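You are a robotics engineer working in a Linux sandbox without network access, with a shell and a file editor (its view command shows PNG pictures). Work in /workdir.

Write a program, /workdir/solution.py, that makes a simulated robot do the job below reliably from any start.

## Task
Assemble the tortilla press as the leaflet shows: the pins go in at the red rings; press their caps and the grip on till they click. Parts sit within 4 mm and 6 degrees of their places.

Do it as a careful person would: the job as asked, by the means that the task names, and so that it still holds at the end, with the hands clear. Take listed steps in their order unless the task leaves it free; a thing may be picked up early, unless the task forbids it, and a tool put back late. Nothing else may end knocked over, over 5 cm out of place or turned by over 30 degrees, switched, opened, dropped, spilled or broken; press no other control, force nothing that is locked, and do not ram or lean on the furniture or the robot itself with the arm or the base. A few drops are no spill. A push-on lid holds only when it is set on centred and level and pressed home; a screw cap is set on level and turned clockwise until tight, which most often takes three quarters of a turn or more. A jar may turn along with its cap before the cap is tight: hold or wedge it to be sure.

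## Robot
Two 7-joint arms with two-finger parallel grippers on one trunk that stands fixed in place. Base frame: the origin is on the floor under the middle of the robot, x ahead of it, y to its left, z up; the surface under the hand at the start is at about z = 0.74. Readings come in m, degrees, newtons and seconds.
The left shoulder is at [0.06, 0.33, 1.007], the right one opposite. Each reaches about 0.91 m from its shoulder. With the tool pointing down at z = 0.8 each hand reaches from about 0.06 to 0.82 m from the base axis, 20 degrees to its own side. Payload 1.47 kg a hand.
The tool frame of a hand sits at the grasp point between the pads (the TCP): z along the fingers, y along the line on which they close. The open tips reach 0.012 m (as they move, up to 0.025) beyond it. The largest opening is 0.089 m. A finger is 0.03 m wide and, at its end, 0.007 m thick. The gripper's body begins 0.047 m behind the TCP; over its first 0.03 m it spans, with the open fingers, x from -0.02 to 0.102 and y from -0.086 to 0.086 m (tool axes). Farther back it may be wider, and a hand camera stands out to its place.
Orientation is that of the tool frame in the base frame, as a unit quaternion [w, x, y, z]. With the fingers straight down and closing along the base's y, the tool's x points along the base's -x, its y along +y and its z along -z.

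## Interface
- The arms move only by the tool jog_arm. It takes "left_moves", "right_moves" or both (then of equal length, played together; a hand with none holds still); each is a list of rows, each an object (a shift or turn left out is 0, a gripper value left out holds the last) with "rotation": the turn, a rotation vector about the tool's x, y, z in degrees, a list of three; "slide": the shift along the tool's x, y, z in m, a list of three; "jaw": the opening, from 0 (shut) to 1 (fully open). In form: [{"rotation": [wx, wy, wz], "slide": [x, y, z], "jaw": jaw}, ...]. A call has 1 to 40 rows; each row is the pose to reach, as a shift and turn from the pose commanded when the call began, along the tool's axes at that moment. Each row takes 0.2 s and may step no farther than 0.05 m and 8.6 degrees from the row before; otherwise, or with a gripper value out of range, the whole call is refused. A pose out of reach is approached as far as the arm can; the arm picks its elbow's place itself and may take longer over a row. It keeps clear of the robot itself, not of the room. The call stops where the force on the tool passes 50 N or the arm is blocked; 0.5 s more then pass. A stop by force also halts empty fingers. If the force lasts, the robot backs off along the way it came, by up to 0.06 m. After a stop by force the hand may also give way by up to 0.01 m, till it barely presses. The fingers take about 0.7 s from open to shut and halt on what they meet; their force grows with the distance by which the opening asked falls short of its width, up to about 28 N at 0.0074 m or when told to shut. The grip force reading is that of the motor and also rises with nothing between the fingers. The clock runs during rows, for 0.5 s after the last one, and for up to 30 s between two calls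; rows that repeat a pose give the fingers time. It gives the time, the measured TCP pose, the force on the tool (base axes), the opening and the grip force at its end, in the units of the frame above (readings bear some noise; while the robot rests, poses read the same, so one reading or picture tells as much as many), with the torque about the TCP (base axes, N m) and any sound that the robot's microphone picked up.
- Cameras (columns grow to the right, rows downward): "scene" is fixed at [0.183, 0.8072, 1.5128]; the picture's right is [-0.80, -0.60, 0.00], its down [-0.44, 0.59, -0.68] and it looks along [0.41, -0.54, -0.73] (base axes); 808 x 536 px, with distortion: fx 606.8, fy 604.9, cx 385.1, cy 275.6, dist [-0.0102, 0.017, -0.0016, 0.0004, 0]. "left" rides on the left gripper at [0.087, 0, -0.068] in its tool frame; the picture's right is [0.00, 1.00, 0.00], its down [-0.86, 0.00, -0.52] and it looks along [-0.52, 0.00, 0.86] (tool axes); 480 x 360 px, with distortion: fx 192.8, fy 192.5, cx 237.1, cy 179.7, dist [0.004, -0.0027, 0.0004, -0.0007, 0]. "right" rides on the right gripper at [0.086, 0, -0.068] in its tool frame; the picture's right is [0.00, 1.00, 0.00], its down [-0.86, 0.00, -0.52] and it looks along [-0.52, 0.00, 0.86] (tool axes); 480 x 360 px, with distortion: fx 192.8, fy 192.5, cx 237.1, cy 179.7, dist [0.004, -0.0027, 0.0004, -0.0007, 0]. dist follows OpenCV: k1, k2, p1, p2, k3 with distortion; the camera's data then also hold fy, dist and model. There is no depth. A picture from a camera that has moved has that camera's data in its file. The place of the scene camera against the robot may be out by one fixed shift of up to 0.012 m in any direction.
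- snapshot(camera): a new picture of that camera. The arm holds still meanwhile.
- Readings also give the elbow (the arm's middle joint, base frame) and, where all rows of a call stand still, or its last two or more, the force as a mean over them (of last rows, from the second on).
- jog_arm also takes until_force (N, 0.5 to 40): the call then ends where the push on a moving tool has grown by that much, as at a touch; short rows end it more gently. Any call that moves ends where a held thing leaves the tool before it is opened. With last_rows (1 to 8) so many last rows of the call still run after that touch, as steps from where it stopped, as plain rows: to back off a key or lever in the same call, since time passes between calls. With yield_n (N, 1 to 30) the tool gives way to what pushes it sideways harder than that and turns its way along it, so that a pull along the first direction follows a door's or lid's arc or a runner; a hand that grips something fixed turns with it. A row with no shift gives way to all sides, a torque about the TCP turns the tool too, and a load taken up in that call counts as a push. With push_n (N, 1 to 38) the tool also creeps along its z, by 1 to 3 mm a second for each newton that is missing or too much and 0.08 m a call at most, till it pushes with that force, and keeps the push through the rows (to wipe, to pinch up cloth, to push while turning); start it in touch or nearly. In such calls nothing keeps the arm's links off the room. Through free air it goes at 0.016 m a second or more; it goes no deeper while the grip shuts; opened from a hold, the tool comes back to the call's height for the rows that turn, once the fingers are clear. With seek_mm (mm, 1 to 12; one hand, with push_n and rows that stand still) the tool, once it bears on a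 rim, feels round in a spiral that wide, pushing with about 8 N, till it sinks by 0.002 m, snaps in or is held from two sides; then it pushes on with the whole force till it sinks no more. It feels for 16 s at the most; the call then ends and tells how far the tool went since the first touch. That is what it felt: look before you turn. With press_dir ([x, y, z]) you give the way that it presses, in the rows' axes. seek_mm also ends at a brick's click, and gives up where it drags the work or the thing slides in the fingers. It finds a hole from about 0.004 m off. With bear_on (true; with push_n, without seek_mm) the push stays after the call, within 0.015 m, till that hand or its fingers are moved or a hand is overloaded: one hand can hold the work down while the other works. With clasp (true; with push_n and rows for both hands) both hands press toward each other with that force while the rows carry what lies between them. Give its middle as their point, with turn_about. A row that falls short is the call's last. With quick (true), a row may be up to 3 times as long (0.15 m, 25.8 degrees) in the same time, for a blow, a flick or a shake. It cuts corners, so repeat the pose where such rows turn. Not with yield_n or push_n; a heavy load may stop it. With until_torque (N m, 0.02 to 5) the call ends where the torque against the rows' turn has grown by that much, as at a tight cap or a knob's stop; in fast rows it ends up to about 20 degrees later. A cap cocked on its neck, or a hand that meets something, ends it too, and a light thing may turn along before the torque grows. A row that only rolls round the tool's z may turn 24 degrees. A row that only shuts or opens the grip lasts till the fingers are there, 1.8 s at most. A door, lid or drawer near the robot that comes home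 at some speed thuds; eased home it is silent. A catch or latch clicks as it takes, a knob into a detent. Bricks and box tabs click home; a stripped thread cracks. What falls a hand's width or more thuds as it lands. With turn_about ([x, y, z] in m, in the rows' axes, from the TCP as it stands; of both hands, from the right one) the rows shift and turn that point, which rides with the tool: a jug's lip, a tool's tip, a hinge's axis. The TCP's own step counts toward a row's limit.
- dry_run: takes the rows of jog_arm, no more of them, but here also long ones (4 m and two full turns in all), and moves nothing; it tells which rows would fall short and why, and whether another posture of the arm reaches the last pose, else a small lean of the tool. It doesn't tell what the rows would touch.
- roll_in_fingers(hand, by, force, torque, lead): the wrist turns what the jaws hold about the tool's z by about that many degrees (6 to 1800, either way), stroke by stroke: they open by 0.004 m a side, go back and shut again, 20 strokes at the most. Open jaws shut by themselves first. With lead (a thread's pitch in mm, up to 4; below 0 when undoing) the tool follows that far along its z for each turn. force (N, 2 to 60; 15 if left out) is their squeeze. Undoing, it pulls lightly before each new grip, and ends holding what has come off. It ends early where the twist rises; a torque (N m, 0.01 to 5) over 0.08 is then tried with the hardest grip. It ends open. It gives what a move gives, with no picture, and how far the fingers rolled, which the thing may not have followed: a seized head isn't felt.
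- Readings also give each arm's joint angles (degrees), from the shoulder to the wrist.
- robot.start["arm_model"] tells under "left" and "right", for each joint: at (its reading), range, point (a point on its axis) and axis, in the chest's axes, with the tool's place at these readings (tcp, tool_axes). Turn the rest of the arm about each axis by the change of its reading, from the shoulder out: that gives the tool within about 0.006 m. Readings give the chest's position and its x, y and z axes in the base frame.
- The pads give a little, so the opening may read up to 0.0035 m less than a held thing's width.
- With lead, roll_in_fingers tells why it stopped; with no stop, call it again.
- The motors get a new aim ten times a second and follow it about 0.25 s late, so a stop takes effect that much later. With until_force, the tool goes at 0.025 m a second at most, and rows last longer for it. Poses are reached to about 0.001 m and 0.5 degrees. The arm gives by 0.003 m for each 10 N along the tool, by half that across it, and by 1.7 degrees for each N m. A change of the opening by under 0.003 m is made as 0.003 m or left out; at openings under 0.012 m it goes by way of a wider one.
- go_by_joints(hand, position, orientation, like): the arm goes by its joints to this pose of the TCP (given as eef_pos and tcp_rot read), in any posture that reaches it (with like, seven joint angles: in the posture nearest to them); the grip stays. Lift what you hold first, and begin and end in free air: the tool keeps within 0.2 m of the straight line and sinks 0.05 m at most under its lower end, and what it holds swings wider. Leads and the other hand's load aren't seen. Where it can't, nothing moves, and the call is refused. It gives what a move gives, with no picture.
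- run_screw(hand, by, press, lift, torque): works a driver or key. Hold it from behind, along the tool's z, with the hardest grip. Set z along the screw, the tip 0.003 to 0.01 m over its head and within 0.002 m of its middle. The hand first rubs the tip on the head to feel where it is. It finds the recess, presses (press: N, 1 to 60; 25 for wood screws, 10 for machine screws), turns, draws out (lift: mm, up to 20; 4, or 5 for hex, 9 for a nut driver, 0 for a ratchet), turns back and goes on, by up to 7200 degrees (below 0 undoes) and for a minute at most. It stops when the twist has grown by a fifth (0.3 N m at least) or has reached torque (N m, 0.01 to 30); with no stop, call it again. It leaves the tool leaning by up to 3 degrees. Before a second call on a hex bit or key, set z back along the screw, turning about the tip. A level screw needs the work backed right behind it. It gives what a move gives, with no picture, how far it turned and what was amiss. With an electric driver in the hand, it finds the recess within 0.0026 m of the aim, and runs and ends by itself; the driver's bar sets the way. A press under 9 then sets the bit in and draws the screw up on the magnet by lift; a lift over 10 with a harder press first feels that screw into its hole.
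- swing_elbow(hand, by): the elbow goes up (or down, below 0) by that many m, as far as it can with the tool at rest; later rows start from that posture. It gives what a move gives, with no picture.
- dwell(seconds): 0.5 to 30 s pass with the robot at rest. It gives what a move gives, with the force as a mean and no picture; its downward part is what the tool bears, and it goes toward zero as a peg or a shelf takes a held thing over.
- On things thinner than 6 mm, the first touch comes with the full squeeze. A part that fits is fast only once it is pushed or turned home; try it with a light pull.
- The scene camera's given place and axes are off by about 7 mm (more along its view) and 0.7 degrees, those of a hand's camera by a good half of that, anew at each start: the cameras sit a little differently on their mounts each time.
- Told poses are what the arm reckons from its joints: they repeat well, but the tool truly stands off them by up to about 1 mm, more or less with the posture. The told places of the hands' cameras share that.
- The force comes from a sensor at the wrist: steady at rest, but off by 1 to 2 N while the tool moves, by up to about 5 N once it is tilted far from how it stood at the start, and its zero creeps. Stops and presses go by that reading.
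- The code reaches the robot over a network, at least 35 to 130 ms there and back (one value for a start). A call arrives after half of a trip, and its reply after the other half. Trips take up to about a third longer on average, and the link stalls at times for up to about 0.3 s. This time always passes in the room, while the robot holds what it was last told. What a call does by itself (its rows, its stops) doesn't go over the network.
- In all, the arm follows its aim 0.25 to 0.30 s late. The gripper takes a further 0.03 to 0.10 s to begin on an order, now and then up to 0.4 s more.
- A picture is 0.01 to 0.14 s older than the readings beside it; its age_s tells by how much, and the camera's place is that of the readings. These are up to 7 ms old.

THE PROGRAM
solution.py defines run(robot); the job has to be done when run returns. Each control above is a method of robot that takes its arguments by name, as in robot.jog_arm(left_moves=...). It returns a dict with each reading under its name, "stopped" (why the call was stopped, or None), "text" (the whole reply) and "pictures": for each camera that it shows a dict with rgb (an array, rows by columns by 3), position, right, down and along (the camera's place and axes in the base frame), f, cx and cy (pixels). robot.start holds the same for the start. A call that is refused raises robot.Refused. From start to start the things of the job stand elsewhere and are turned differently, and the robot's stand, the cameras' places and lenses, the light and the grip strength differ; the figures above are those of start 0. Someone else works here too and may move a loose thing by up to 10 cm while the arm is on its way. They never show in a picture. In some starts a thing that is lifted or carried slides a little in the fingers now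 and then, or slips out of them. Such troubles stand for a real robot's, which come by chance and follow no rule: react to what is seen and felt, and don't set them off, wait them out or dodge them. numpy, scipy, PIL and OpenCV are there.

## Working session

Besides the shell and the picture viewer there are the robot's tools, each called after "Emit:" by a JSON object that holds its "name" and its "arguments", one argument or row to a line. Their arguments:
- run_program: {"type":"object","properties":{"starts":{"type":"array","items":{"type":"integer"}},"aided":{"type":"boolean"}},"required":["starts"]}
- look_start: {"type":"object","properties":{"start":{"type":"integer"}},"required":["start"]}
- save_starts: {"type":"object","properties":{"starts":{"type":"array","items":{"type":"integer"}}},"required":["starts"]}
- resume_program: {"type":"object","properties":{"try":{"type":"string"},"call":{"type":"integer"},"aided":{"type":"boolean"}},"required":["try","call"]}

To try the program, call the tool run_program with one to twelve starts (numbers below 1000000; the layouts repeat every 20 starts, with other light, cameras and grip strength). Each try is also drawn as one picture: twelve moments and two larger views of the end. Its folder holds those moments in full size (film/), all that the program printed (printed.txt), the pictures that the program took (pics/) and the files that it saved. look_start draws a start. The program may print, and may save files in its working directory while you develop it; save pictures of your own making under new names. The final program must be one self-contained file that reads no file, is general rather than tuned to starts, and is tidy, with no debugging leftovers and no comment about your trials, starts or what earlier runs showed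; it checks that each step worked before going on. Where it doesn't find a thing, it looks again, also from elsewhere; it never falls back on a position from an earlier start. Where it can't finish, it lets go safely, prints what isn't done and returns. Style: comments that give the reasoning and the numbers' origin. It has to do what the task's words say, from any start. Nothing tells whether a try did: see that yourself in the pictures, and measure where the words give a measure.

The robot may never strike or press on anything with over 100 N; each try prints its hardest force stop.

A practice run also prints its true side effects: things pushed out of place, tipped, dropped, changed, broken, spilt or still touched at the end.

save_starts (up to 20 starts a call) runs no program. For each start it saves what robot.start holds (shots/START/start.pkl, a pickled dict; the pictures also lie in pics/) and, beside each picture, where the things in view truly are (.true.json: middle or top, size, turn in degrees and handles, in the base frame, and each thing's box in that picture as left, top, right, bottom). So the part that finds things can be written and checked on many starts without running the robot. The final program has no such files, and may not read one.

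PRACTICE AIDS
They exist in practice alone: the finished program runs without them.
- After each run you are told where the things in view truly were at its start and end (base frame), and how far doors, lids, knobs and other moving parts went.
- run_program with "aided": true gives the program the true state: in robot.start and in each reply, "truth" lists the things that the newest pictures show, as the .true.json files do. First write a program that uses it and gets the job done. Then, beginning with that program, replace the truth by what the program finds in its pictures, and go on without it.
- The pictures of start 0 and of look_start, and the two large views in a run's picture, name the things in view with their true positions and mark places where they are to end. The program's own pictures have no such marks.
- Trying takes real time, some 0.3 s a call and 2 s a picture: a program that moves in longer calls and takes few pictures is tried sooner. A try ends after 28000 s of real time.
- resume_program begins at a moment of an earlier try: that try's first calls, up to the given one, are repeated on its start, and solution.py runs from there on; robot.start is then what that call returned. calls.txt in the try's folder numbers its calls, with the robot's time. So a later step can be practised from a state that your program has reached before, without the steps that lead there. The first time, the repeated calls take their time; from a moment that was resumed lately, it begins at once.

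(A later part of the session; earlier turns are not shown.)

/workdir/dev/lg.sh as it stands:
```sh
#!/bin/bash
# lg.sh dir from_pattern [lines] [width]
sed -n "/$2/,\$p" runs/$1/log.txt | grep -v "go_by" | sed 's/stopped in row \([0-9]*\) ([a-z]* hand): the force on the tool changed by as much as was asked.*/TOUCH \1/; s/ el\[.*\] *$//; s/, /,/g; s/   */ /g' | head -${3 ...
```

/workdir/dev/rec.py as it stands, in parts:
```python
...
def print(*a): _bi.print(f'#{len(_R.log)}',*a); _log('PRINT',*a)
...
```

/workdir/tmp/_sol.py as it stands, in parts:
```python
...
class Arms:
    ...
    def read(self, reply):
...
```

Emit:
{"name": "run_program", "arguments": {
  "starts": [40,41,42,43,44,45,46,47,48,49,50,51]
}}

```text
start 40: the program ran to its end; ended at 775 s after 331 calls; force stops 0; side effects: none; picture: runs/011_start40/film.png
truly, at the start (base frame, m): press base middle [0.634, 0.201, 0.796], turned -89.0 degrees; press lid middle [0.585, 0.478, 0.763], turned -24.0 degrees; press lever middle [0.732, 0.071, 0.754], turned -90.0 degrees; hinge pin middle [0.436, -0.091, 0.76], turned -94.0 degrees; hinge pin middle [0.49, -0.095, 0.76], turned -94.0 degrees; lever grip middle [0.673, 0.001, 0.752], turned -65.0 degrees; end cap middle [0.556, -0.019, 0.751], turned 39.0 degrees; end cap middle [0.538, -0.118, 0.751], turned -14.0 degrees; pin rest middle [0.463, -0.088, 0.75], turned -94.0 degrees; tortilla press leaflet middle [0.895, 0.42, 0.873], turned -91.0 degrees
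truly, at the end (base frame, m): press base middle [0.635, 0.201, 0.796], turned -89.0 degrees; press lid middle [0.655, 0.203, 0.793], turned -89.0 degrees; press lever middle [0.613, 0.201, 0.831], turned -89.0 degrees; hinge pin middle [0.751, 0.202, 0.794], turned -179.0 degrees; lever grip middle [0.731, 0.202, 0.831], turned -89.0 degrees; end cap middle [0.75, 0.257, 0.794], turned -179.0 degrees; end cap middle [0.518, 0.251, 0.83], turned -179.0 degrees; drip pan middle [0.575, 0.705, 0.752], turned 0.0 degrees
#331 The press is assembled.
#331 calls 331 real 1359 cpu 30

start 41: the program ran to its end; ended at 1329 s after 533 calls; force stops 0; side effects: none; picture: runs/011_start41/film.png
truly, at the start (base frame, m): press base middle [0.558, 0.111, 0.796], turned 83.0 degrees; press lid middle [0.643, 0.384, 0.763], turned -18.0 degrees; press lever middle [0.584, -0.052, 0.754], turned -89.0 degrees; hinge pin middle [0.467, -0.182, 0.76], turned -108.0 degrees; hinge pin middle [0.518, -0.199, 0.76], turned -108.0 degrees; lever grip middle [0.73, -0.128, 0.752], turned -93.0 degrees; end cap middle [0.657, -0.133, 0.751], turned 40.0 degrees; end cap middle [0.606, -0.226, 0.751], turned 29.0 degrees; pin rest middle [0.494, -0.186, 0.75], turned -108.0 degrees
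truly, at the end (base frame, m): press base middle [0.558, 0.11, 0.796], turned 82.0 degrees; press lid middle [0.54, 0.113, 0.793], turned 83.0 degrees; press lever middle [0.58, 0.109, 0.831], turned 82.0 degrees; hinge pin middle [0.674, 0.097, 0.83], turned 81.0 degrees; hinge pin middle [0.444, 0.128, 0.794], turned 81.0 degrees; lever grip middle [0.463, 0.125, 0.831], turned 82.0 degrees; end cap middle [0.666, 0.043, 0.83], turned 172.0 degrees; end cap middle [0.437, 0.074, 0.794], turned -8.0 degrees; pressure knob middle [0.56, 0.695, 0.779], turned -90.0 degrees; drip pan middle [0.575, 0.605, 0.752], turned 0.0 degrees; crank handle middle [0.675, 0.701, 0.752], turned 148.0 degrees; pin rest middle [0.494, -0.186, 0.75], turned -108.0 degrees
#61 lid's pin: the pin was not where it had been
#65 lid's pin: the pin has moved
#100 lid's pin: the fingers missed the pin
#102 lid's pin: the pin has moved
#102 lid's pin: there is no way to take the pin
#135 lid's pin: the pin was not where it had been
#298 lever's pin: the pin was not where it had been
#322 lever's pin: the pin was not where it had been
#533 The press is assembled.
#533 calls 533 real 2079 cpu 92

start 42: the program ran to its end; ended at 1236 s after 563 calls; force stops 0; side effects: none; picture: runs/011_start42/film.png
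truly, at the start (base frame, m): press base middle [0.601, 0.153, 0.796], turned -96.0 degrees; press lid middle [0.65, 0.418, 0.763], turned 61.0 degrees; press lever middle [0.658, 0.005, 0.754], turned -90.0 degrees; hinge pin middle [0.507, -0.082, 0.76], turned -103.0 degrees; hinge pin middle [0.56, -0.094, 0.76], turned -103.0 degrees; lever grip middle [0.64, -0.1, 0.752], turned -63.0 degrees; end cap middle [0.703, -0.077, 0.751], turned 8.0 degrees; end cap middle [0.844, -0.135, 0.751], turned 21.0 degrees; pin rest middle [0.535, -0.083, 0.75], turned -103.0 degrees
truly, at the end (base frame, m): press base middle [0.603, 0.153, 0.796], turned -96.0 degrees; press lid middle [0.622, 0.153, 0.793], turned -96.0 degrees; press lever middle [0.581, 0.158, 0.831], turned -95.0 degrees; hinge pin middle [0.487, 0.163, 0.83], turned -6.0 degrees; hinge pin middle [0.718, 0.14, 0.794], turned -173.0 degrees; lever grip middle [0.699, 0.147, 0.831], turned -95.0 degrees; end cap middle [0.723, 0.195, 0.794], turned 174.0 degrees; end cap middle [0.492, 0.218, 0.83], turned 174.0 degrees; brass wing nut middle [0.485, 0.735, 0.75], turned -90.0 degrees; brass wing nut middle [0.545, 0.735, 0.75], turned -90.0 degrees; drip pan middle [0.625, 0.655, 0.752], turned 0.0 degrees; pressure knob middle [0.61, 0.745, 0.779], turned -90.0 degrees; parts board middle [0.61, 0.805, 0.758], turned -90.0 degrees
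#387 grip: the grip does not go on
#420 grip: the left hand met something on its way
#496 grip: the grip does not go on
#563 The press is assembled.
#563 calls 563 real 2255 cpu 40

start 43: the program ran to its end; ended at 973 s after 424 calls; force stops 0; side effects: none; picture: runs/011_start43/film.png
truly, at the start (base frame, m): press base middle [0.584, 0.074, 0.796], turned -91.0 degrees; press lid middle [0.586, 0.352, 0.763], turned -112.0 degrees; press lever middle [0.674, -0.118, 0.754], turned -94.0 degrees; hinge pin middle [0.475, -0.191, 0.76], turned -87.0 degrees; hinge pin middle [0.529, -0.188, 0.76], turned -87.0 degrees; lever grip middle [0.597, -0.058, 0.752], turned -82.0 degrees; end cap middle [0.704, -0.269, 0.751], turned 0.0 degrees; end cap middle [0.731, -0.209, 0.751], turned 40.0 degrees; pin rest middle [0.502, -0.184, 0.75], turned -87.0 degrees
truly, at the end (base frame, m): press base middle [0.584, 0.074, 0.796], turned -91.0 degrees; press lid middle [0.605, 0.075, 0.793], turned -91.0 degrees; press lever middle [0.562, 0.076, 0.831], turned -90.0 degrees; hinge pin middle [0.468, 0.074, 0.83], turned -11.0 degrees; hinge pin middle [0.701, 0.07, 0.794], turned 179.0 degrees; lever grip middle [0.681, 0.076, 0.831], turned -90.0 degrees; end cap middle [0.702, 0.125, 0.794], turned 179.0 degrees; end cap middle [0.469, 0.129, 0.83], turned 178.0 degrees; pressure knob middle [0.56, 0.645, 0.779], turned -90.0 degrees; drip pan middle [0.575, 0.555, 0.752], turned 0.0 degrees; parts board middle [0.56, 0.705, 0.758], turned -90.0 degrees; crank handle middle [0.675, 0.651, 0.752], turned 148.0 degrees; pin rest middle [0.501, -0.184, 0.75], turned -87.0 degrees; wringer crank middle [0.678, 0.74, 0.751],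 turned 0.0 degrees
#209 lever's pin: the pin was not where it had been
#242 lever's pin: the pin was not where it had been
#424 The press is assembled.
#424 calls 424 real 1614 cpu 50

start 44: the program ran to its end; ended at 847 s after 374 calls; force stops 0; side effects: none; picture: runs/011_start44/film.png
truly, at the start (base frame, m): press base middle [0.557, 0.158, 0.796], turned -87.0 degrees; press lid middle [0.584, 0.439, 0.763], turned -55.0 degrees; press lever middle [0.668, 0.004, 0.754], turned -94.0 degrees; hinge pin middle [0.454, -0.125, 0.76], turned -81.0 degrees; hinge pin middle [0.508, -0.116, 0.76], turned -81.0 degrees; lever grip middle [0.69, -0.084, 0.752], turned -110.0 degrees; end cap middle [0.604, -0.09, 0.751], turned 14.0 degrees; end cap middle [0.662, -0.193, 0.751], turned -16.0 degrees; pin rest middle [0.48, -0.116, 0.75], turned -81.0 degrees
truly, at the end (base frame, m): press base middle [0.558, 0.158, 0.796], turned -86.0 degrees; press lid middle [0.578, 0.16, 0.793], turned -86.0 degrees; press lever middle [0.536, 0.158, 0.831], turned -86.0 degrees; hinge pin middle [0.674, 0.164, 0.794], turned -87.0 degrees; hinge pin middle [0.442, 0.148, 0.83], turned -163.0 degrees; lever grip middle [0.655, 0.166, 0.831], turned -86.0 degrees; end cap middle [0.439, 0.203, 0.83], turned -178.0 degrees; end cap middle [0.671, 0.219, 0.794], turned -179.0 degrees; brass wing nut middle [0.435, 0.735, 0.75], turned -90.0 degrees; drip pan middle [0.575, 0.655, 0.752], turned 0.0 degrees; pressure knob middle [0.56, 0.745, 0.779], turned -90.0 degrees; brass wing nut middle [0.495, 0.735, 0.75], turned -90.0 degrees; parts board middle [0.56, 0.805, 0.758], turned -90.0 degrees; upper bearing middle [0.497, 0.81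, 0.775], turned -90.0 degrees; coil spring middle [0.56, 0.815, 0.761], turned -90.0 degrees; crank handle middle [0.675, 0.751, 0.752], turned 148.0 degrees
#374 The press is assembled.
#374 calls 374 real 1525 cpu 38

start 45: the program ran to its end; ended at 862 s after 356 calls; force stops 0; side effects: none; picture: runs/011_start45/film.png
truly, at the start (base frame, m): press base middle [0.608, 0.303, 0.796], turned -80.0 degrees; press lid middle [0.574, 0.57, 0.763], turned 1.0 degrees; press lever middle [0.749, 0.113, 0.754], turned -94.0 degrees; hinge pin middle [0.498, 0.012, 0.76], turned -95.0 degrees; hinge pin middle [0.552, 0.008, 0.76], turned -95.0 degrees; lever grip middle [0.803, 0.012, 0.752], turned -114.0 degrees; end cap middle [0.645, 0.006, 0.751], turned 42.0 degrees; end cap middle [0.662, -0.075, 0.751], turned 3.0 degrees; pin rest middle [0.525, 0.015, 0.75], turned -95.0 degrees
truly, at the end (base frame, m): press base middle [0.593, 0.276, 0.796], turned -84.0 degrees; press lid middle [0.613, 0.28, 0.793], turned -84.0 degrees; press lever middle [0.571, 0.275, 0.831], turned -85.0 degrees; hinge pin middle [0.709, 0.286, 0.794], turned -85.0 degrees; hinge pin middle [0.477, 0.264, 0.83], turned -85.0 degrees; lever grip middle [0.689, 0.286, 0.831], turned -85.0 degrees; end cap middle [0.704, 0.34, 0.794], turned -175.0 degrees; end cap middle [0.472, 0.318, 0.83], turned -175.0 degrees; drip pan middle [0.625, 0.755, 0.752], turned 0.0 degrees; brass wing nut middle [0.545, 0.835, 0.75], turned -90.0 degrees; pressure knob middle [0.61, 0.845, 0.779], turned -90.0 degrees
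#207 lever's pin: the pin was not where it had been
#356 The press is assembled.
#356 calls 356 real 1493 cpu 45

start 46: the program ran to its end; ended at 881 s after 390 calls; force stops 0; side effects: none; picture: runs/011_start46/film.png
truly, at the start (base frame, m): press base middle [0.639, 0.146, 0.796], turned -86.0 degrees; press lid middle [0.626, 0.448, 0.763], turned 146.0 degrees; press lever middle [0.625, -0.001, 0.754], turned -86.0 degrees; hinge pin middle [0.528, -0.168, 0.76], turned -104.0 degrees; hinge pin middle [0.58, -0.181, 0.76], turned -104.0 degrees; lever grip middle [0.766, -0.111, 0.752], turned -84.0 degrees; end cap middle [0.583, -0.093, 0.751], turned 28.0 degrees; end cap middle [0.726, -0.171, 0.751], turned 13.0 degrees; pin rest middle [0.556, -0.17, 0.75], turned -104.0 degrees
truly, at the end (base frame, m): press base middle [0.64, 0.146, 0.796], turned -86.0 degrees; press lid middle [0.66, 0.148, 0.793], turned -86.0 degrees; press lever middle [0.618, 0.146, 0.831], turned -86.0 degrees; hinge pin middle [0.525, 0.137, 0.83], turned -150.0 degrees; hinge pin middle [0.757, 0.153, 0.794], turned -176.0 degrees; lever grip middle [0.737, 0.155, 0.831], turned -86.0 degrees; end cap middle [0.521, 0.191, 0.83], turned 5.0 degrees; end cap middle [0.753, 0.207, 0.794], turned -176.0 degrees; brass wing nut middle [0.545, 0.735, 0.75], turned -90.0 degrees; drip pan middle [0.625, 0.655, 0.752], turned 0.0 degrees; pressure knob middle [0.61, 0.745, 0.779], turned -90.0 degrees; upper bearing middle [0.547, 0.81, 0.775], turned -90.0 degrees; parts board middle [0.61, 0.805, 0.758], turned -90.0 degrees; coil spring middle [0.61, 0.815, 0.761], turned -90.0 degrees
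#390 The press is assembled.
#390 calls 390 real 1591 cpu 31

start 47: the program ran to its end; ended at 1023 s after 444 calls; force stops 0; side effects: none; picture: runs/011_start47/film.png
truly, at the start (base frame, m): press base middle [0.606, 0.204, 0.796], turned -94.0 degrees; press lid middle [0.627, 0.501, 0.763], turned -19.0 degrees; press lever middle [0.717, 0.041, 0.754], turned -80.0 degrees; hinge pin middle [0.479, -0.1, 0.76], turned -74.0 degrees; hinge pin middle [0.531, -0.086, 0.76], turned -74.0 degrees; lever grip middle [0.771, -0.044, 0.752], turned -87.0 degrees; end cap middle [0.606, -0.142, 0.751], turned -17.0 degrees; end cap middle [0.705, -0.144, 0.751], turned 9.0 degrees; pin rest middle [0.503, -0.088, 0.75], turned -74.0 degrees
truly, at the end (base frame, m): press base middle [0.605, 0.206, 0.796], turned -94.0 degrees; press lid middle [0.625, 0.204, 0.793], turned -94.0 degrees; press lever middle [0.582, 0.209, 0.831], turned -93.0 degrees; hinge pin middle [0.721, 0.196, 0.794], turned 176.0 degrees; lever grip middle [0.701, 0.203, 0.831], turned -93.0 degrees; end cap middle [0.492, 0.267, 0.83], turned 176.0 degrees; end cap middle [0.725, 0.251, 0.794], turned 176.0 degrees; drip pan middle [0.625, 0.705, 0.752], turned 0.0 degrees; brass wing nut middle [0.545, 0.785, 0.75], turned -90.0 degrees; pressure knob middle [0.61, 0.795, 0.779], turned -90.0 degrees; parts board middle [0.61, 0.855, 0.758], turned -90.0 degrees
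#36 lid: the lid slipped out of the fingers
#47 lid: the lid slipped out of the fingers
#254 lever: the lever does not go in
#444 The press is assembled.
#444 calls 444 real 1719 cpu 49

start 48: the program ran to its end; ended at 864 s after 370 calls; force stops 0; side effects: none; picture: runs/011_start48/film.png
truly, at the start (base frame, m): press base middle [0.519, 0.132, 0.796], turned -178.0 degrees; press lid middle [0.538, 0.407, 0.763], turned -179.0 degrees; press lever middle [0.612, -0.051, 0.754], turned -94.0 degrees; hinge pin middle [0.422, -0.184, 0.76], turned -104.0 degrees; hinge pin middle [0.474, -0.197, 0.76], turned -104.0 degrees; lever grip middle [0.682, -0.136, 0.752], turned -107.0 degrees; end cap middle [0.596, -0.159, 0.751], turned 34.0 degrees; end cap middle [0.544, -0.206, 0.751], turned -21.0 degrees; pin rest middle [0.449, -0.185, 0.75], turned -104.0 degrees; tortilla press leaflet middle [0.808, 0.29, 0.873], turned -100.0 degrees
truly, at the end (base frame, m): press base middle [0.521, 0.132, 0.796], turned -179.0 degrees; press lid middle [0.522, 0.111, 0.793], turned -179.0 degrees; press lever middle [0.522, 0.154, 0.831], turned -179.0 degrees; hinge pin middle [0.522, 0.015, 0.794], turned -180.0 degrees; lever grip middle [0.525, 0.035, 0.831], turned -179.0 degrees; end cap middle [0.571, 0.249, 0.83], turned 91.0 degrees; end cap middle [0.576, 0.016, 0.794], turned -89.0 degrees; pressure knob middle [0.56, 0.695, 0.779], turned -90.0 degrees; drip pan middle [0.575, 0.605, 0.752], turned 0.0 degrees; parts board middle [0.56, 0.755, 0.758], turned -90.0 degrees; crank handle middle [0.675, 0.701, 0.752], turned 148.0 degrees; pin rest middle [0.449, -0.185, 0.75], turned -105.0 degrees
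#167 lever: the lever has moved
#370 The press is assembled.
#370 calls 370 real 1483 cpu 35

start 49: the program ran to its end; ended at 814 s after 352 calls; force stops 0; side effects: none; picture: runs/011_start49/film.png
truly, at the start (base frame, m): press base middle [0.599, 0.154, 0.796], turned -87.0 degrees; press lid middle [0.548, 0.435, 0.763], turned 154.0 degrees; press lever middle [0.528, 0.001, 0.754], turned -92.0 degrees; hinge pin middle [0.459, -0.168, 0.76], turned -80.0 degrees; hinge pin middle [0.512, -0.158, 0.76], turned -80.0 degrees; lever grip middle [0.642, -0.11, 0.752], turned -99.0 degrees; end cap middle [0.548, -0.054, 0.751], turned 33.0 degrees; end cap middle [0.657, -0.18, 0.751], turned 40.0 degrees; pin rest middle [0.485, -0.158, 0.75], turned -80.0 degrees
truly, at the end (base frame, m): press base middle [0.6, 0.155, 0.796], turned -86.0 degrees; press lid middle [0.62, 0.157, 0.793], turned -87.0 degrees; press lever middle [0.578, 0.154, 0.831], turned -86.0 degrees; hinge pin middle [0.716, 0.161, 0.794], turned -176.0 degrees; hinge pin middle [0.484, 0.146, 0.83], turned -174.0 degrees; lever grip middle [0.696, 0.162, 0.831], turned -86.0 degrees; end cap middle [0.481, 0.2, 0.83], turned -177.0 degrees; end cap middle [0.712, 0.215, 0.794], turned -176.0 degrees; brass wing nut middle [0.435, 0.735, 0.75], turned -90.0 degrees; drip pan middle [0.575, 0.655, 0.752], turned 0.0 degrees; pressure knob middle [0.56, 0.745, 0.779], turned -90.0 degrees; brass wing nut middle [0.495, 0.735, 0.75], turned -90.0 degrees; lower bearing middle [0.435, 0.81, 0.753], turned -90.0 degrees; parts board middle [0.56, 0.805, 0.758], turned -90.0 degrees; upper bearing middle [0.497, 0.81, 0.775], turned -90.0 degrees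; coil spring middle [0.56, 0.815, 0.761], turned -90.0 degrees
#352 The press is assembled.
#352 calls 352 real 1406 cpu 34

start 50: the program ran to its end; ended at 942 s after 406 calls; force stops 0; side effects: none; picture: runs/011_start50/film.png
truly, at the start (base frame, m): press base middle [0.611, 0.138, 0.796], turned -91.0 degrees; press lid middle [0.616, 0.41, 0.763], turned 130.0 degrees; press lever middle [0.636, -0.062, 0.754], turned -87.0 degrees; hinge pin middle [0.47, -0.19, 0.76], turned -103.0 degrees; hinge pin middle [0.522, -0.202, 0.76], turned -103.0 degrees; lever grip middle [0.597, -0.128, 0.752], turned -95.0 degrees; end cap middle [0.68, -0.166, 0.751], turned -3.0 degrees; end cap middle [0.781, -0.158, 0.751], turned 4.0 degrees; pin rest middle [0.497, -0.191, 0.75], turned -103.0 degrees
truly, at the end (base frame, m): press base middle [0.613, 0.139, 0.796], turned -90.0 degrees; press lid middle [0.634, 0.14, 0.793], turned -90.0 degrees; press lever middle [0.591, 0.141, 0.831], turned -90.0 degrees; hinge pin middle [0.497, 0.138, 0.83], turned -179.0 degrees; hinge pin middle [0.73, 0.137, 0.794], turned 180.0 degrees; lever grip middle [0.71, 0.141, 0.831], turned -90.0 degrees; end cap middle [0.497, 0.192, 0.83], turned 0.0 degrees; end cap middle [0.73, 0.191, 0.794], turned 180.0 degrees; pressure knob middle [0.56, 0.695, 0.779], turned -90.0 degrees; drip pan middle [0.575, 0.605, 0.752], turned 0.0 degrees; parts board middle [0.56, 0.755, 0.758], turned -90.0 degrees; crank handle middle [0.675, 0.701, 0.752], turned 148.0 degrees; pin rest middle [0.497, -0.191, 0.75], turned -103.0 degrees
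#32 lid: the lid has moved
#406 The press is assembled.
#406 calls 406 real 1623 cpu 52

start 51: the program ran to its end; ended at 829 s after 349 calls; force stops 0; side effects: none; picture: runs/011_start51/film.png
truly, at the start (base frame, m): press base middle [0.604, 0.168, 0.796], turned -83.0 degrees; press lid middle [0.582, 0.457, 0.763], turned 83.0 degrees; press lever middle [0.548, 0.002, 0.754], turned -98.0 degrees; hinge pin middle [0.468, -0.185, 0.76], turned -57.0 degrees; hinge pin middle [0.514, -0.156, 0.76], turned -57.0 degrees; lever grip middle [0.743, -0.078, 0.752], turned -56.0 degrees; end cap middle [0.642, -0.074, 0.751], turned 49.0 degrees; end cap middle [0.597, -0.178, 0.751], turned 9.0 degrees; pin rest middle [0.488, -0.166, 0.75], turned -57.0 degrees
truly, at the end (base frame, m): press base middle [0.606, 0.168, 0.796], turned -82.0 degrees; press lid middle [0.625, 0.172, 0.793], turned -82.0 degrees; press lever middle [0.582, 0.166, 0.831], turned -82.0 degrees; hinge pin middle [0.721, 0.182, 0.794], turned -173.0 degrees; hinge pin middle [0.49, 0.151, 0.83], turned -83.0 degrees; lever grip middle [0.7, 0.182, 0.831], turned -82.0 degrees; end cap middle [0.483, 0.205, 0.83], turned -173.0 degrees; end cap middle [0.714, 0.236, 0.794], turned -173.0 degrees; brass wing nut middle [0.435, 0.735, 0.75], turned -90.0 degrees; drip pan middle [0.575, 0.655, 0.752], turned 0.0 degrees; pressure knob middle [0.56, 0.745, 0.779], turned -90.0 degrees; brass wing nut middle [0.495, 0.735, 0.75], turned -90.0 degrees; parts board middle [0.56, 0.805, 0.758], turned -90.0 degrees; upper bearing middle [0.497, 0.81, 0.775], turned -90.0 degrees; coil spring middle [0.56, 0.815, 0.761], turned -90.0 degrees; crank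 handle middle [0.675, 0.751, 0.752], turned 148.0 degrees
#349 The press is assembled.
#349 calls 349 real 1406 cpu 30
```

```bash
cd /workdir && cp -r src bak/src_run011 && ls runs/011_start40 runs/011_start40/film | head -60 && cat runs/011_start40/printed.txt && tail -5 runs/011_start40/calls.txt
```

```text
runs/011_start40:
calls.txt
film
film.png
fits.pkl
log.txt
pics
printed.txt
rec.pkl
solution.py
state0.pkl
state1.pkl
state2.pkl
state3.pkl
state4.pkl
state5.pkl
state6.pkl

runs/011_start40/film:
00_0s.png
01_28s.png
02_78s.png
03_103s.png
04_138s.png
05_178s.png
06_243s.png
07_306s.png
08_391s.png
09_485s.png
10_637s.png
11_775s.png
#331 The press is assembled.
#331 calls 331 real 1359 cpu 30
327 767.8 s snapshot
328 768.1 s dry_run
329 772.5 s jog_arm
330 773.7 s jog_arm
331 775.0 s go_by_joints
```

View /workdir/runs/011_start41/film.png

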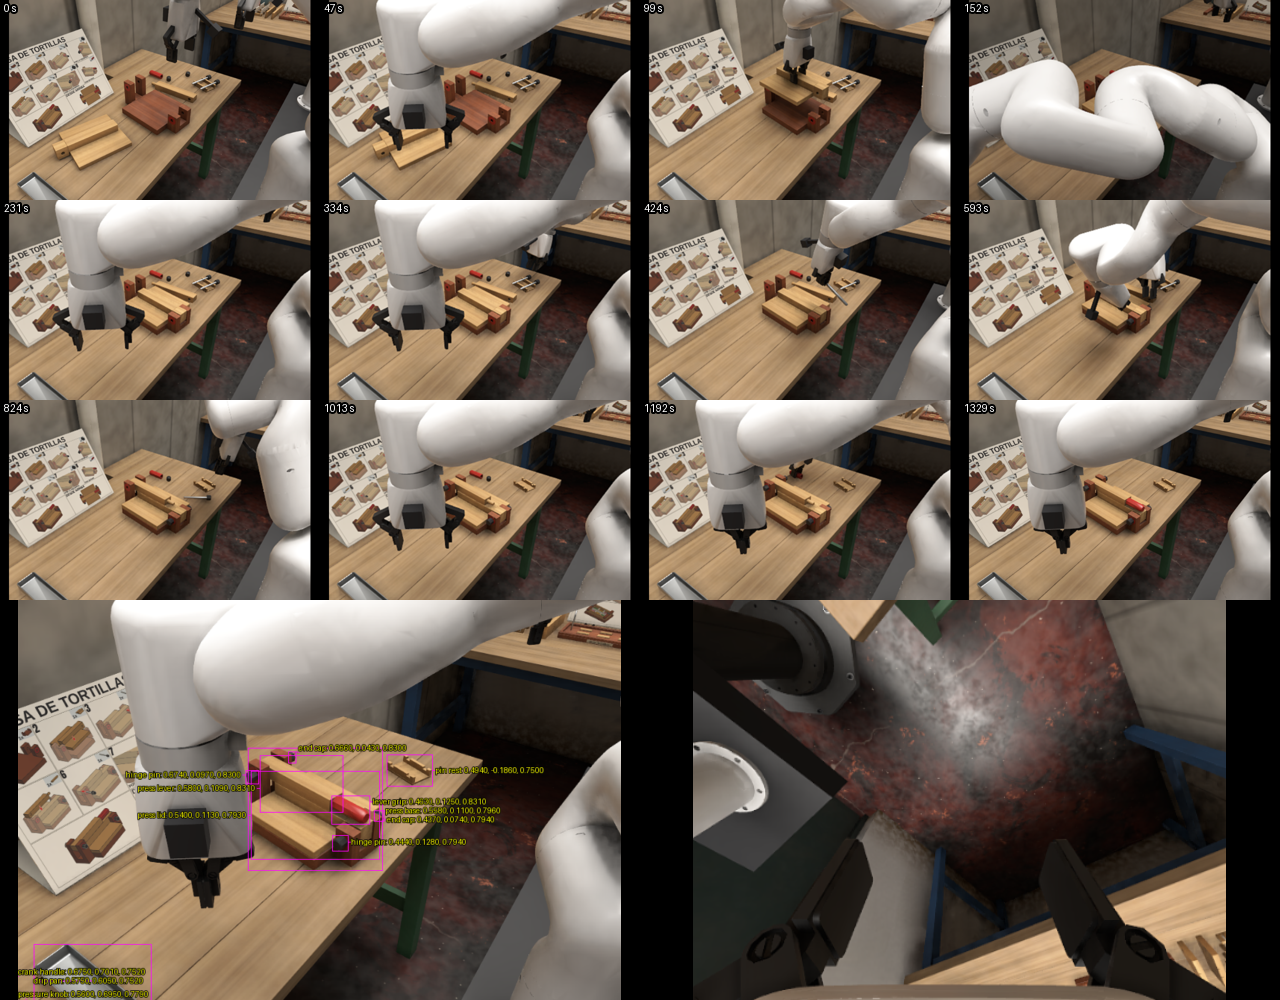

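```bash
cd /workdir && cat > dev/chk.py <<'EOF'
# chk.py: reads lines "N: base x y yaw | lid x y z yaw | lever x y z yaw | pins... " from pasted text on stdin
import sys,re,numpy as np
txt=sys.stdin.read()
for line in txt.strip().split('\n'):
    n,rest=line.split(':',1)
    items=[(m[0],np.array(eval(m[1]))*1000,float(m[2])) for m in re.findall(r'(\w+) (\[[^\]]*\]) ?(-?\d+)',rest)]
    b=[i for i in items if i[0]=='base'][0]; c,s=np.cos(np.radians(b[2])),np.sin(np.radians(b[2]))
    out=[]
    for k,p,y in items:
        if k=='base': continue
        d=p-b[1]; out.append(f"{k}({c*d[0]+s*d[1]:.0f},{-s*d[0]+c*d[1]:.0f},{p[2]:.0f}"+(f",{(y-b[2]+180)%360-180:.0f}°)" if k in('lid','lever','grip') else ')'))
    print(n,' '.join(out))
EOF
python dev/chk.py <<'EOF'
40: base [0.635, 0.201, 0.796] -89 lid [0.655, 0.203, 0.793] -89 lever [0.613, 0.201, 0.831] -89 pin [0.751, 0.202, 0.794] 0 grip [0.731, 0.202, 0.831] -89 cap [0.75, 0.257, 0.794] 0 cap [0.518, 0.251, 0.83] 0
41: base [0.558, 0.11, 0.796] 82 lid [0.54, 0.113, 0.793] 83 lever [0.58, 0.109, 0.831] 82 pin [0.674, 0.097, 0.83] 0 pin [0.444, 0.128, 0.794] 0 grip [0.463, 0.125, 0.831] 82 cap [0.666, 0.043, 0.83] 0 cap [0.437, 0.074, 0.794] 0
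42: base [0.603, 0.153, 0.796] -96 lid [0.622, 0.153, 0.793] -96 lever [0.581, 0.158, 0.831] -95 pin [0.487, 0.163, 0.83] 0 pin [0.718, 0.14, 0.794] 0 grip [0.699, 0.147, 0.831] -95 cap [0.723, 0.195, 0.794] 0 cap [0.492, 0.218, 0.83] 0
43: base [0.584, 0.074, 0.796] -91 lid [0.605, 0.075, 0.793] -91 lever [0.562, 0.076, 0.831] -90 pin [0.468, 0.074, 0.83] 0 pin [0.701, 0.07, 0.794] 0 grip [0.681, 0.076, 0.831] -90 cap [0.702, 0.125, 0.794] 0 cap [0.469, 0.129, 0.83] 0
44: base [0.558, 0.158, 0.796] -86 lid [0.578, 0.16, 0.793] -86 lever [0.536, 0.158, 0.831] -86 pin [0.674, 0.164, 0.794] 0 pin [0.442, 0.148, 0.83] 0 grip [0.655, 0.166, 0.831] -86 cap [0.439, 0.203, 0.83] 0 cap [0.671, 0.219, 0.794] 0
45: base [0.593, 0.276, 0.796] -84 lid [0.613, 0.28, 0.793] -84 lever [0.571, 0.275, 0.831] -85 pin [0.709, 0.286, 0.794] 0 pin [0.477, 0.264, 0.83] 0 grip [0.689, 0.286, 0.831] -85 cap [0.704, 0.34, 0.794] 0 cap [0.472, 0.318, 0.83] 0
46: base [0.64, 0.146, 0.796] -86 lid [0.66, 0.148, 0.793] -86 lever [0.618, 0.146, 0.831] -86 pin [0.525, 0.137, 0.83] 0 pin [0.757, 0.153, 0.794] 0 grip [0.737, 0.155, 0.831] -86 cap [0.521, 0.191, 0.83] 0 cap [0.753, 0.207, 0.794] 0
47: base [0.605, 0.206, 0.796] -94 lid [0.625, 0.204, 0.793] -94 lever [0.582, 0.209, 0.831] -93 pin [0.721, 0.196, 0.794] 0 grip [0.701, 0.203, 0.831] -93 cap [0.492, 0.267, 0.83] 0 cap [0.725, 0.251, 0.794] 0
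48: base [0.521, 0.132, 0.796] -179 lid [0.522, 0.111, 0.793] -179 lever [0.522, 0.154, 0.831] -179 pin [0.522, 0.015, 0.794] 0 grip [0.525, 0.035, 0.831] -179 cap [0.571, 0.249, 0.83] 0 cap [0.576, 0.016, 0.794] 0
49: base [0.6, 0.155, 0.796] -86 lid [0.62, 0.157, 0.793] -87 lever [0.578, 0.154, 0.831] -86 pin [0.716, 0.161, 0.794] 0 pin [0.484, 0.146, 0.83] 0 grip [0.696, 0.162, 0.831] -86 cap [0.481, 0.2, 0.83] 0 cap [0.712, 0.215, 0.794] 0
50: base [0.613, 0.139, 0.796] -90 lid [0.634, 0.14, 0.793] -90 lever [0.591, 0.141, 0.831] -90 pin [0.497, 0.138, 0.83] 0 pin [0.73, 0.137, 0.794] 0 grip [0.71, 0.141, 0.831] -90 cap [0.497, 0.192, 0.83] 0 cap [0.73, 0.191, 0.794] 0
51: base [0.606, 0.168, 0.796] -82 lid [0.625, 0.172, 0.793] -82 lever [0.582, 0.166, 0.831] -82 pin [0.721, 0.182, 0.794] 0 pin [0.49, 0.151, 0.83] 0 grip [0.7, 0.182, 0.831] -82 cap [0.483, 0.205, 0.83] 0 cap [0.714, 0.236, 0.794] 0
EOF
for d in runs/011_*; do echo $d snaps $(grep -c 'snap"\|heard' $d/log.txt) $(grep -o 'heard[^|]*' $d/log.txt | sort | uniq -c | tr '\n' ' ') finish $(grep -c ' FINISH' $d/log.txt) laydown $(grep -c LAY_DOWN $d/log.txt); done
```

```text
40 lid(-2,20,793,0°) lever(-0,-22,831,0°) pin(1,116,794) grip(1,96,831,0°) cap(-54,116,794) cap(-52,-116,830)
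41 lid(0,18,793,1°) lever(2,-22,831,0°) pin(3,-117,830) pin(2,115,794) grip(2,96,831,0°) cap(-51,-116,830) cap(-52,115,794)
42 lid(-2,19,793,0°) lever(-3,-22,831,1°) pin(2,-116,830) pin(1,116,794) grip(-4,96,831,1°) cap(-54,115,794) cap(-53,-117,830)
43 lid(-1,21,793,0°) lever(-2,-22,831,1°) pin(2,-116,830) pin(2,117,794) grip(-4,97,831,1°) cap(-53,117,794) cap(-53,-116,830)
44 lid(-1,20,793,0°) lever(-2,-22,831,0°) pin(2,116,794) pin(2,-116,830) grip(-1,97,831,0°) cap(-53,-116,830) cap(-53,117,794)
45 lid(-2,20,793,0°) lever(-1,-22,831,-1°) pin(2,116,794) pin(-0,-117,830) grip(0,97,831,-1°) cap(-52,117,794) cap(-54,-116,830)
46 lid(-1,20,793,0°) lever(-2,-22,831,0°) pin(1,-115,830) pin(1,117,794) grip(-2,97,831,0°) cap(-53,-116,830) cap(-53,117,794)
47 lid(1,20,793,0°) lever(-1,-23,831,1°) pin(2,116,794) grip(-4,96,831,1°) cap(-53,-117,830) cap(-53,117,794)
48 lid(-1,21,793,0°) lever(-1,-22,831,0°) pin(1,117,794) grip(-2,97,831,0°) cap(-52,-116,830) cap(-53,117,794)
49 lid(-1,20,793,-1°) lever(-1,-22,831,0°) pin(2,116,794) pin(1,-116,830) grip(-0,96,831,0°) cap(-53,-116,830) cap(-52,116,794)
50 lid(-1,21,793,0°) lever(-2,-22,831,0°) pin(1,-116,830) pin(2,117,794) grip(-2,97,831,0°) cap(-53,-116,830) cap(-52,117,794)
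51 lid(-1,19,793,0°) lever(-1,-24,831,0°) pin(2,116,794) pin(1,-117,830) grip(-1,95,831,0°) cap(-54,-117,830) cap(-52,116,794)
runs/011_start40 snaps 3 3 heard: snap finish 1 laydown 0
runs/011_start41 snaps 3 3 heard: snap finish 0 laydown 5
runs/011_start42 snaps 3 3 heard: snap finish 0 laydown 4
runs/011_start43 snaps 3 3 heard: snap finish 1 laydown 2
runs/011_start44 snaps 3 3 heard: snap finish 1 laydown 1
runs/011_start45 snaps 3 3 heard: snap finish 1 laydown 1
runs/011_start46 snaps 3 3 heard: snap finish 1 laydown 2
runs/011_start47 snaps 3 3 heard: snap finish 1 laydown 3
runs/011_start48 snaps 3 3 heard: snap finish 2 laydown 1
runs/011_start49 snaps 3 3 heard: snap finish 1 laydown 1
runs/011_start50 snaps 3 3 heard: snap finish 2 laydown 2
runs/011_start51 snaps 3 3 heard: snap finish 1 laydown 1
```

```bash
cd /workdir && dev/lg.sh 011_start41 "STEP lid's pin$" 135 170
```

```text
STEP lid's pin
 PLAN pin left [718.4,795.5,772.3] 177/33 -> [580.0,555.3,772.4] -90/33 stage
 PICK pin
 # 55 t141 jog L [691.5,796.6,891.3] 177/33 w29.7 F[0.38,0.86,-0.21]
 # 56 t145 jog 10.0 L [694.3,796.6,810.0] 177/33 w29.7 F[0.19,0.65,-0.23] 
 # 57 snap left
 fit pin 0.35 [0.9,-1.6,0.1] [-0.2,-0.0,3.1]
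 fit pin 0.34 [0.6,-5.1,0.1] [-0.3,-0.0,4.4]
 fit pin 0.29 [0.7,-4.5,0.0] [0.0,-0.0,3.9]
 fit pin 0.33 [-1.2,3.5,-0.1] [0.1,-0.0,-1.4]
 fit pin 0.41 [-6.6,4.3,0.0] [-0.0,-0.0,-2.6]
 fit pin 0.21 [8.2,4.3,0.5] [0.3,0.0,-4.3]
 fit pin 0.07 [4.2,-3.4,0.2] [-0.2,0.0,3.0]
 fit pin 0.25 [9.9,2.9,0.0] [-0.0,-0.0,-2.6]
 fit pin 0.35 [1.9,-6.7,0.0] [0.0,-0.0,5.4]
 fit pin 0.28 [-0.4,-8.4,0.0] [-0.4,-0.0,6.1]
 fit pin 0.07 [1.0,-1.2,-0.0] [-0.0,-0.0,4.6]
 fit pin 0.14 [0.1,1.4,0.0] [0.2,0.0,-2.9]
 fit pin 0.14 [-5.4,0.8,-0.0] [-0.0,0.0,-2.9]
 fit pin 0.02 [2.8,4.9,-0.0] [-0.0,0.0,7.6]
 fit pin 0.00 [-3.2,5.5,-0.2] [0.2,-0.0,-3.3]
 fit pin 0.21 [-5.5,-10.1,-0.3] [-0.1,-0.0,1.1]
 fit pin 0.28 [-3.6,-6.7,-0.0] [0.0,-0.0,-3.7]
 LOCATE pin
 # 58 t152 jog 10.0 L [693.6,797.0,903.8] 177/33 w29.7 F[0.19,0.62,-0.15] 
 # 60 t156 jog L [648.2,730.7,923.9] -150/20 w88.8 F[0.02,0.15,-0.04]
 # 61 snap left
 fit pin 0.32 [-0.2,-1.3,-0.0] [-0.1,-0.0,1.7]
 fit pin 0.32 [2.2,-4.6,0.1] [-0.2,-0.0,3.1]
 fit pin 0.29 [0.7,-3.3,0.0] [0.0,-0.0,3.8]
 fit pin 0.43 [7.2,8.6,0.4] [0.3,0.0,-4.2]
 fit pin 0.41 [8.2,7.1,-0.0] [0.0,0.0,-5.8]
 fit pin 0.32 [-5.5,6.0,-0.3] [0.2,0.0,-3.8]
 fit pin 0.22 [4.3,1.2,-0.0] [0.0,-0.0,-0.0]
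 fit pin 0.26 [2.5,1.9,0.2] [0.1,0.0,-1.4]
 fit pin 0.11 [5.1,-4.6,0.3] [-0.2,0.0,3.1]
 fit pin 0.36 [1.4,-5.3,0.1] [-0.2,0.0,3.7]
 fit pin 0.14 [4.7,-6.0,0.3] [0.3,-0.0,-5.3]
 fit pin 0.30 [-8.5,-1.2,-0.0] [0.0,-0.0,0.1]
 fit pin 0.16 [-1.8,-3.4,0.0] [-0.0,-0.0,3.4]
 fit pin 0.27 [8.3,-2.2,0.5] [-0.1,-0.0,1.7]
 fit pin 0.22 [10.5,1.8,-0.0] [-0.0,0.0,-0.4]
 fit pin 0.27 [0.2,1.8,0.0] [-0.0,-0.0,-1.3]
 fit pin 0.34 [-2.4,-1.4,-0.0] [-0.0,0.0,0.3]
PRINT lid's pin: the pin was not where it had been
 PLAN pin left [615.7,801.6,770.2] -0/27 -> [451.2,196.0,813.2] -98/30 final
 PICK pin
 # 63 t166 jog L [594.5,801.1,892.4] 0/26 w29.7 F[0.08,0.42,-0.1]
 # 64 t170 jog 10.0 L [595.9,801.4,810.4] -0/27 w29.7 F[-0.04,0.55,-0.16] 
 # 65 snap left
 fit pin 0.26 [-1.1,0.7,-0.1] [0.2,-0.0,-2.8]
 fit pin 0.32 [-1.3,-5.7,-0.0] [0.0,-0.0,4.1]
 fit pin 0.09 [9.7,0.0,0.5] [-0.2,-0.0,3.7]
 fit pin 0.29 [-6.1,-2.0,-0.3] [-0.2,0.0,2.8]
 fit pin 0.13 [-1.7,4.8,0.0] [-0.0,0.0,6.9]
 fit pin 0.13 [2.4,10.8,-0.0] [-0.0,0.0,-1.2]
 fit pin 0.15 [-13.9,2.7,0.1] [-0.0,-0.0,-1.9]
 fit pin 0.08 [2.1,-8.5,0.1] [0.4,0.0,-7.4]
 fit pin 0.12 [-1.2,-6.2,-0.1] [0.1,-0.0,-0.9]
 fit pin 0.38 [9.7,-4.8,-0.0] [-0.0,-0.0,4.1]
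 fit pin 0.40 [-11.2,7.1,-0.0] [0.0,0.0,-4.5]
 fit pin 0.17 [-2.5,-1.3,-0.2] [-0.0,0.0,0.6]
 fit pin 0.25 [4.3,-4.4,0.3] [-0.4,0.0,6.5]
 fit pin 0.37 [1.7,7.6,0.1] [0.4,0.0,-6.2]
 fit pin 0.16 [-7.1,-1.0,-0.4] [-0.2,-0.0,2.7]
 fit pin 0.08 [-5.9,-3.7,-0.0] [-0.0,0.0,-1.4]
 fit pin 0.23 [9.8,1.3,0.1] [-0.0,-0.0,-5.0]
PRINT lid's pin: the pin has moved
 # 66 t178 jog 10.0 L [596.0,801.3,904.0] -0/27 w29.7 F[-0.03,0.48,-0.24] 
 # 68 t186 jog L [610.0,600.1,946.9] -170/12 w88.8 F[-0.31,0.14,0.06]
 # 69 t192 jog L [619.7,440.0,980.2] 55/0 w88.8 F[-0.17,-0.01,0.2]
 # 70 snap left
 # 72 t196 jog L [600.5,359.5,980.2] 145/0 w88.8 F[-0.06,0.13,0.11]
 # 73 snap left
 # 75 t201 jog L [579.6,308.7,980.9] -125/0 w88.8 F[-0.15,0.12,0.04]
 # 76 snap left
 # 78 t207 jog L [399.4,519.8,1000.1] 130/0 w88.8 F[-0.28,0.23,0.18]
 # 81 t213 jog R [619.8,-159.9,979.9] -55/0 w88.8 F[0.2,0.15,0.0]
 # 82 snap right
 # 84 t217 jog R [640.2,-160.4,980.0] -145/0 w88.8 F[-0.07,0.02,-0.14]
 # 85 snap right
 # 87 t222 jog R [580.3,-90.4,979.8] 125/0 w88.8 F[-0.01,-0.15,-0.16]
 # 88 snap right
 STOCK
 PLAN pin left [600.6,800.8,773.2] -4/30 -> [451.0,196.0,807.7] -98/30 final
 PICK pin
 # 90 t231 jog R [400.5,-520.1,1000.1] -130/0 w88.8 F[-0.03,-0.27,-0.13]
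 # 93 t240 jog L [528.9,725.0,921.9] -66/22 w29.7 F[0.06,0.5,-0.22]
 # 94 t244 jog L [577.4,801.6,892.0] -3/30 w29.7 F[0.11,0.62,-0.05]
 # 95 t248 jog 10.0 L [577.0,802.3,812.4] -3/30 w29.7 F[0.07,0.57,0.04] 
 # 96 snap left
 fit pin 0.44 [-3.5,4.6,-0.0] [-0.0,0.0,-0.6]
 fit pin 0.43 [3.6,1.9,0.0] [-0.0,-0.0,-0.4]
 fit pin 0.29 [-4.2,2.2,-0.0] [0.0,-0.0,-1.4]
 fit pin 0.42 [3.2,-5.8,0.0] [0.0,0.0,4.4]
 fit pin 0.33 [-2.3,-2.0,-0.0] [-0.0,0.0,-0.0]
 fit pin 0.33 [-11.3,-1.5,-0.6] [-0.1,-0.0,1.4]
 fit pin 0.24 [6.1,8.1,-0.0] [0.0,-0.0,-6.3]
 fit pin 0.20 [-12.8,0.4,-0.7] [-0.0,-0.0,0.2]
 fit pin 0.19 [0.8,2.4,0.1] [0.1,0.0,-1.9]
 fit pin 0.11 [7.8,-5.8,0.5] [0.1,0.0,-2.2]
 fit pin 0.16 [-9.8,1.9,0.0] [0.0,-0.0,-2.5]
 fit pin 0.37 [10.6,-2.1,0.6] [-0.3,-0.0,5.0]
 fit pin 0.27 [-7.3,2.7,0.0] [-0.0,-0.0,-4.6]
 fit pin 0.19 [0.2,-4.0,0.1] [0.2,-0.0,-3.3]
 fit pin 0.31 [-0.2,6.9,0.0] [0.3,-0.0,-5.8]
 fit pin 0.35 [-10.4,-2.5,-0.6] [-0.1,0.0,0.9]
 # 97 t254 jog 10.0 L [597.9,805.3,773.6] -4/30 w29.7 F[0.06,0.43,-0.15] 
 # 98 t255 jog L [597.8,805.2,773.6] -4/30 w0.0 F[-0.03,0.5,-0.22]
 # 99 t256 jog L [597.8,805.2,773.6] -4/30 w26.0 F[-0.01,0.48,-0.28]
 # 100 t259 jog 10.0 L [575.4,807.1,812.6] -4/30 w26.0 F[0.22,0.57,-0.17] 
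PRINT lid's pin: the fingers missed the pin
 PLAN pin left [597.3,805.8,773.2] -4/30 -> [451.0,196.0,807.7] -98/30 final
 PICK pin
 # 101 t261 jog 10.0 L [575.2,807.3,812.3] -4/30 w29.9 F[0.01,0.5,-0.25] 
 # 102 snap left
 fit pin 0.36 [0.7,-1.8,0.0] [-0.0,0.0,1.4]
 fit pin 0.30 [-2.9,10.9,-0.0] [-0.0,-0.0,1.5]
 fit pin 0.29 [-2.6,-2.4,-0.1] [0.0,-0.0,2.3]
 fit pin 0.26 [-9.5,9.2,-0.0] [0.0,0.0,-6.0]
 fit pin 0.20 [-0.6,2.6,-0.0] [0.0,-0.0,-0.7]
 fit pin 0.30 [-9.9,3.1,-0.6] [0.0,-0.0,-0.7]
 fit pin 0.49 [6.3,-5.8,-0.0] [0.0,-0.0,6.5]
 fit pin 0.28 [-0.5,5.8,-0.0] [-0.0,-0.0,3.7]
 fit pin 0.29 [-13.1,2.1,0.1] [0.0,-0.0,0.3]
 fit pin 0.22 [-4.5,3.2,-0.0] [-0.0,0.0,-5.8]
 fit pin 0.35 [11.2,9.3,0.1] [0.0,0.0,-6.6]
 fit pin 0.24 [-12.4,-0.7,-0.7] [-0.1,-0.0,1.3]
 fit pin 0.23 [-7.0,-2.7,-0.4] [-0.1,0.0,1.1]
 fit pin 0.16 [0.1,2.6,0.0] [0.4,0.0,-6.7]
 fit pin 0.01 [-3.3,2.5,-0.2] [0.0,0.0,-0.3]
 fit pin 0.27 [-8.4,-3.9,-0.4] [0.2,0.0,-3.8]
PRINT lid's pin: the pin has moved
PRINT lid's pin: there is no way to take the pin
 # 103 t270 jog 10.0 L [575.1,807.9,904.3] -4/30 w29.9 F[0.17,0.59,-0.25] 
```

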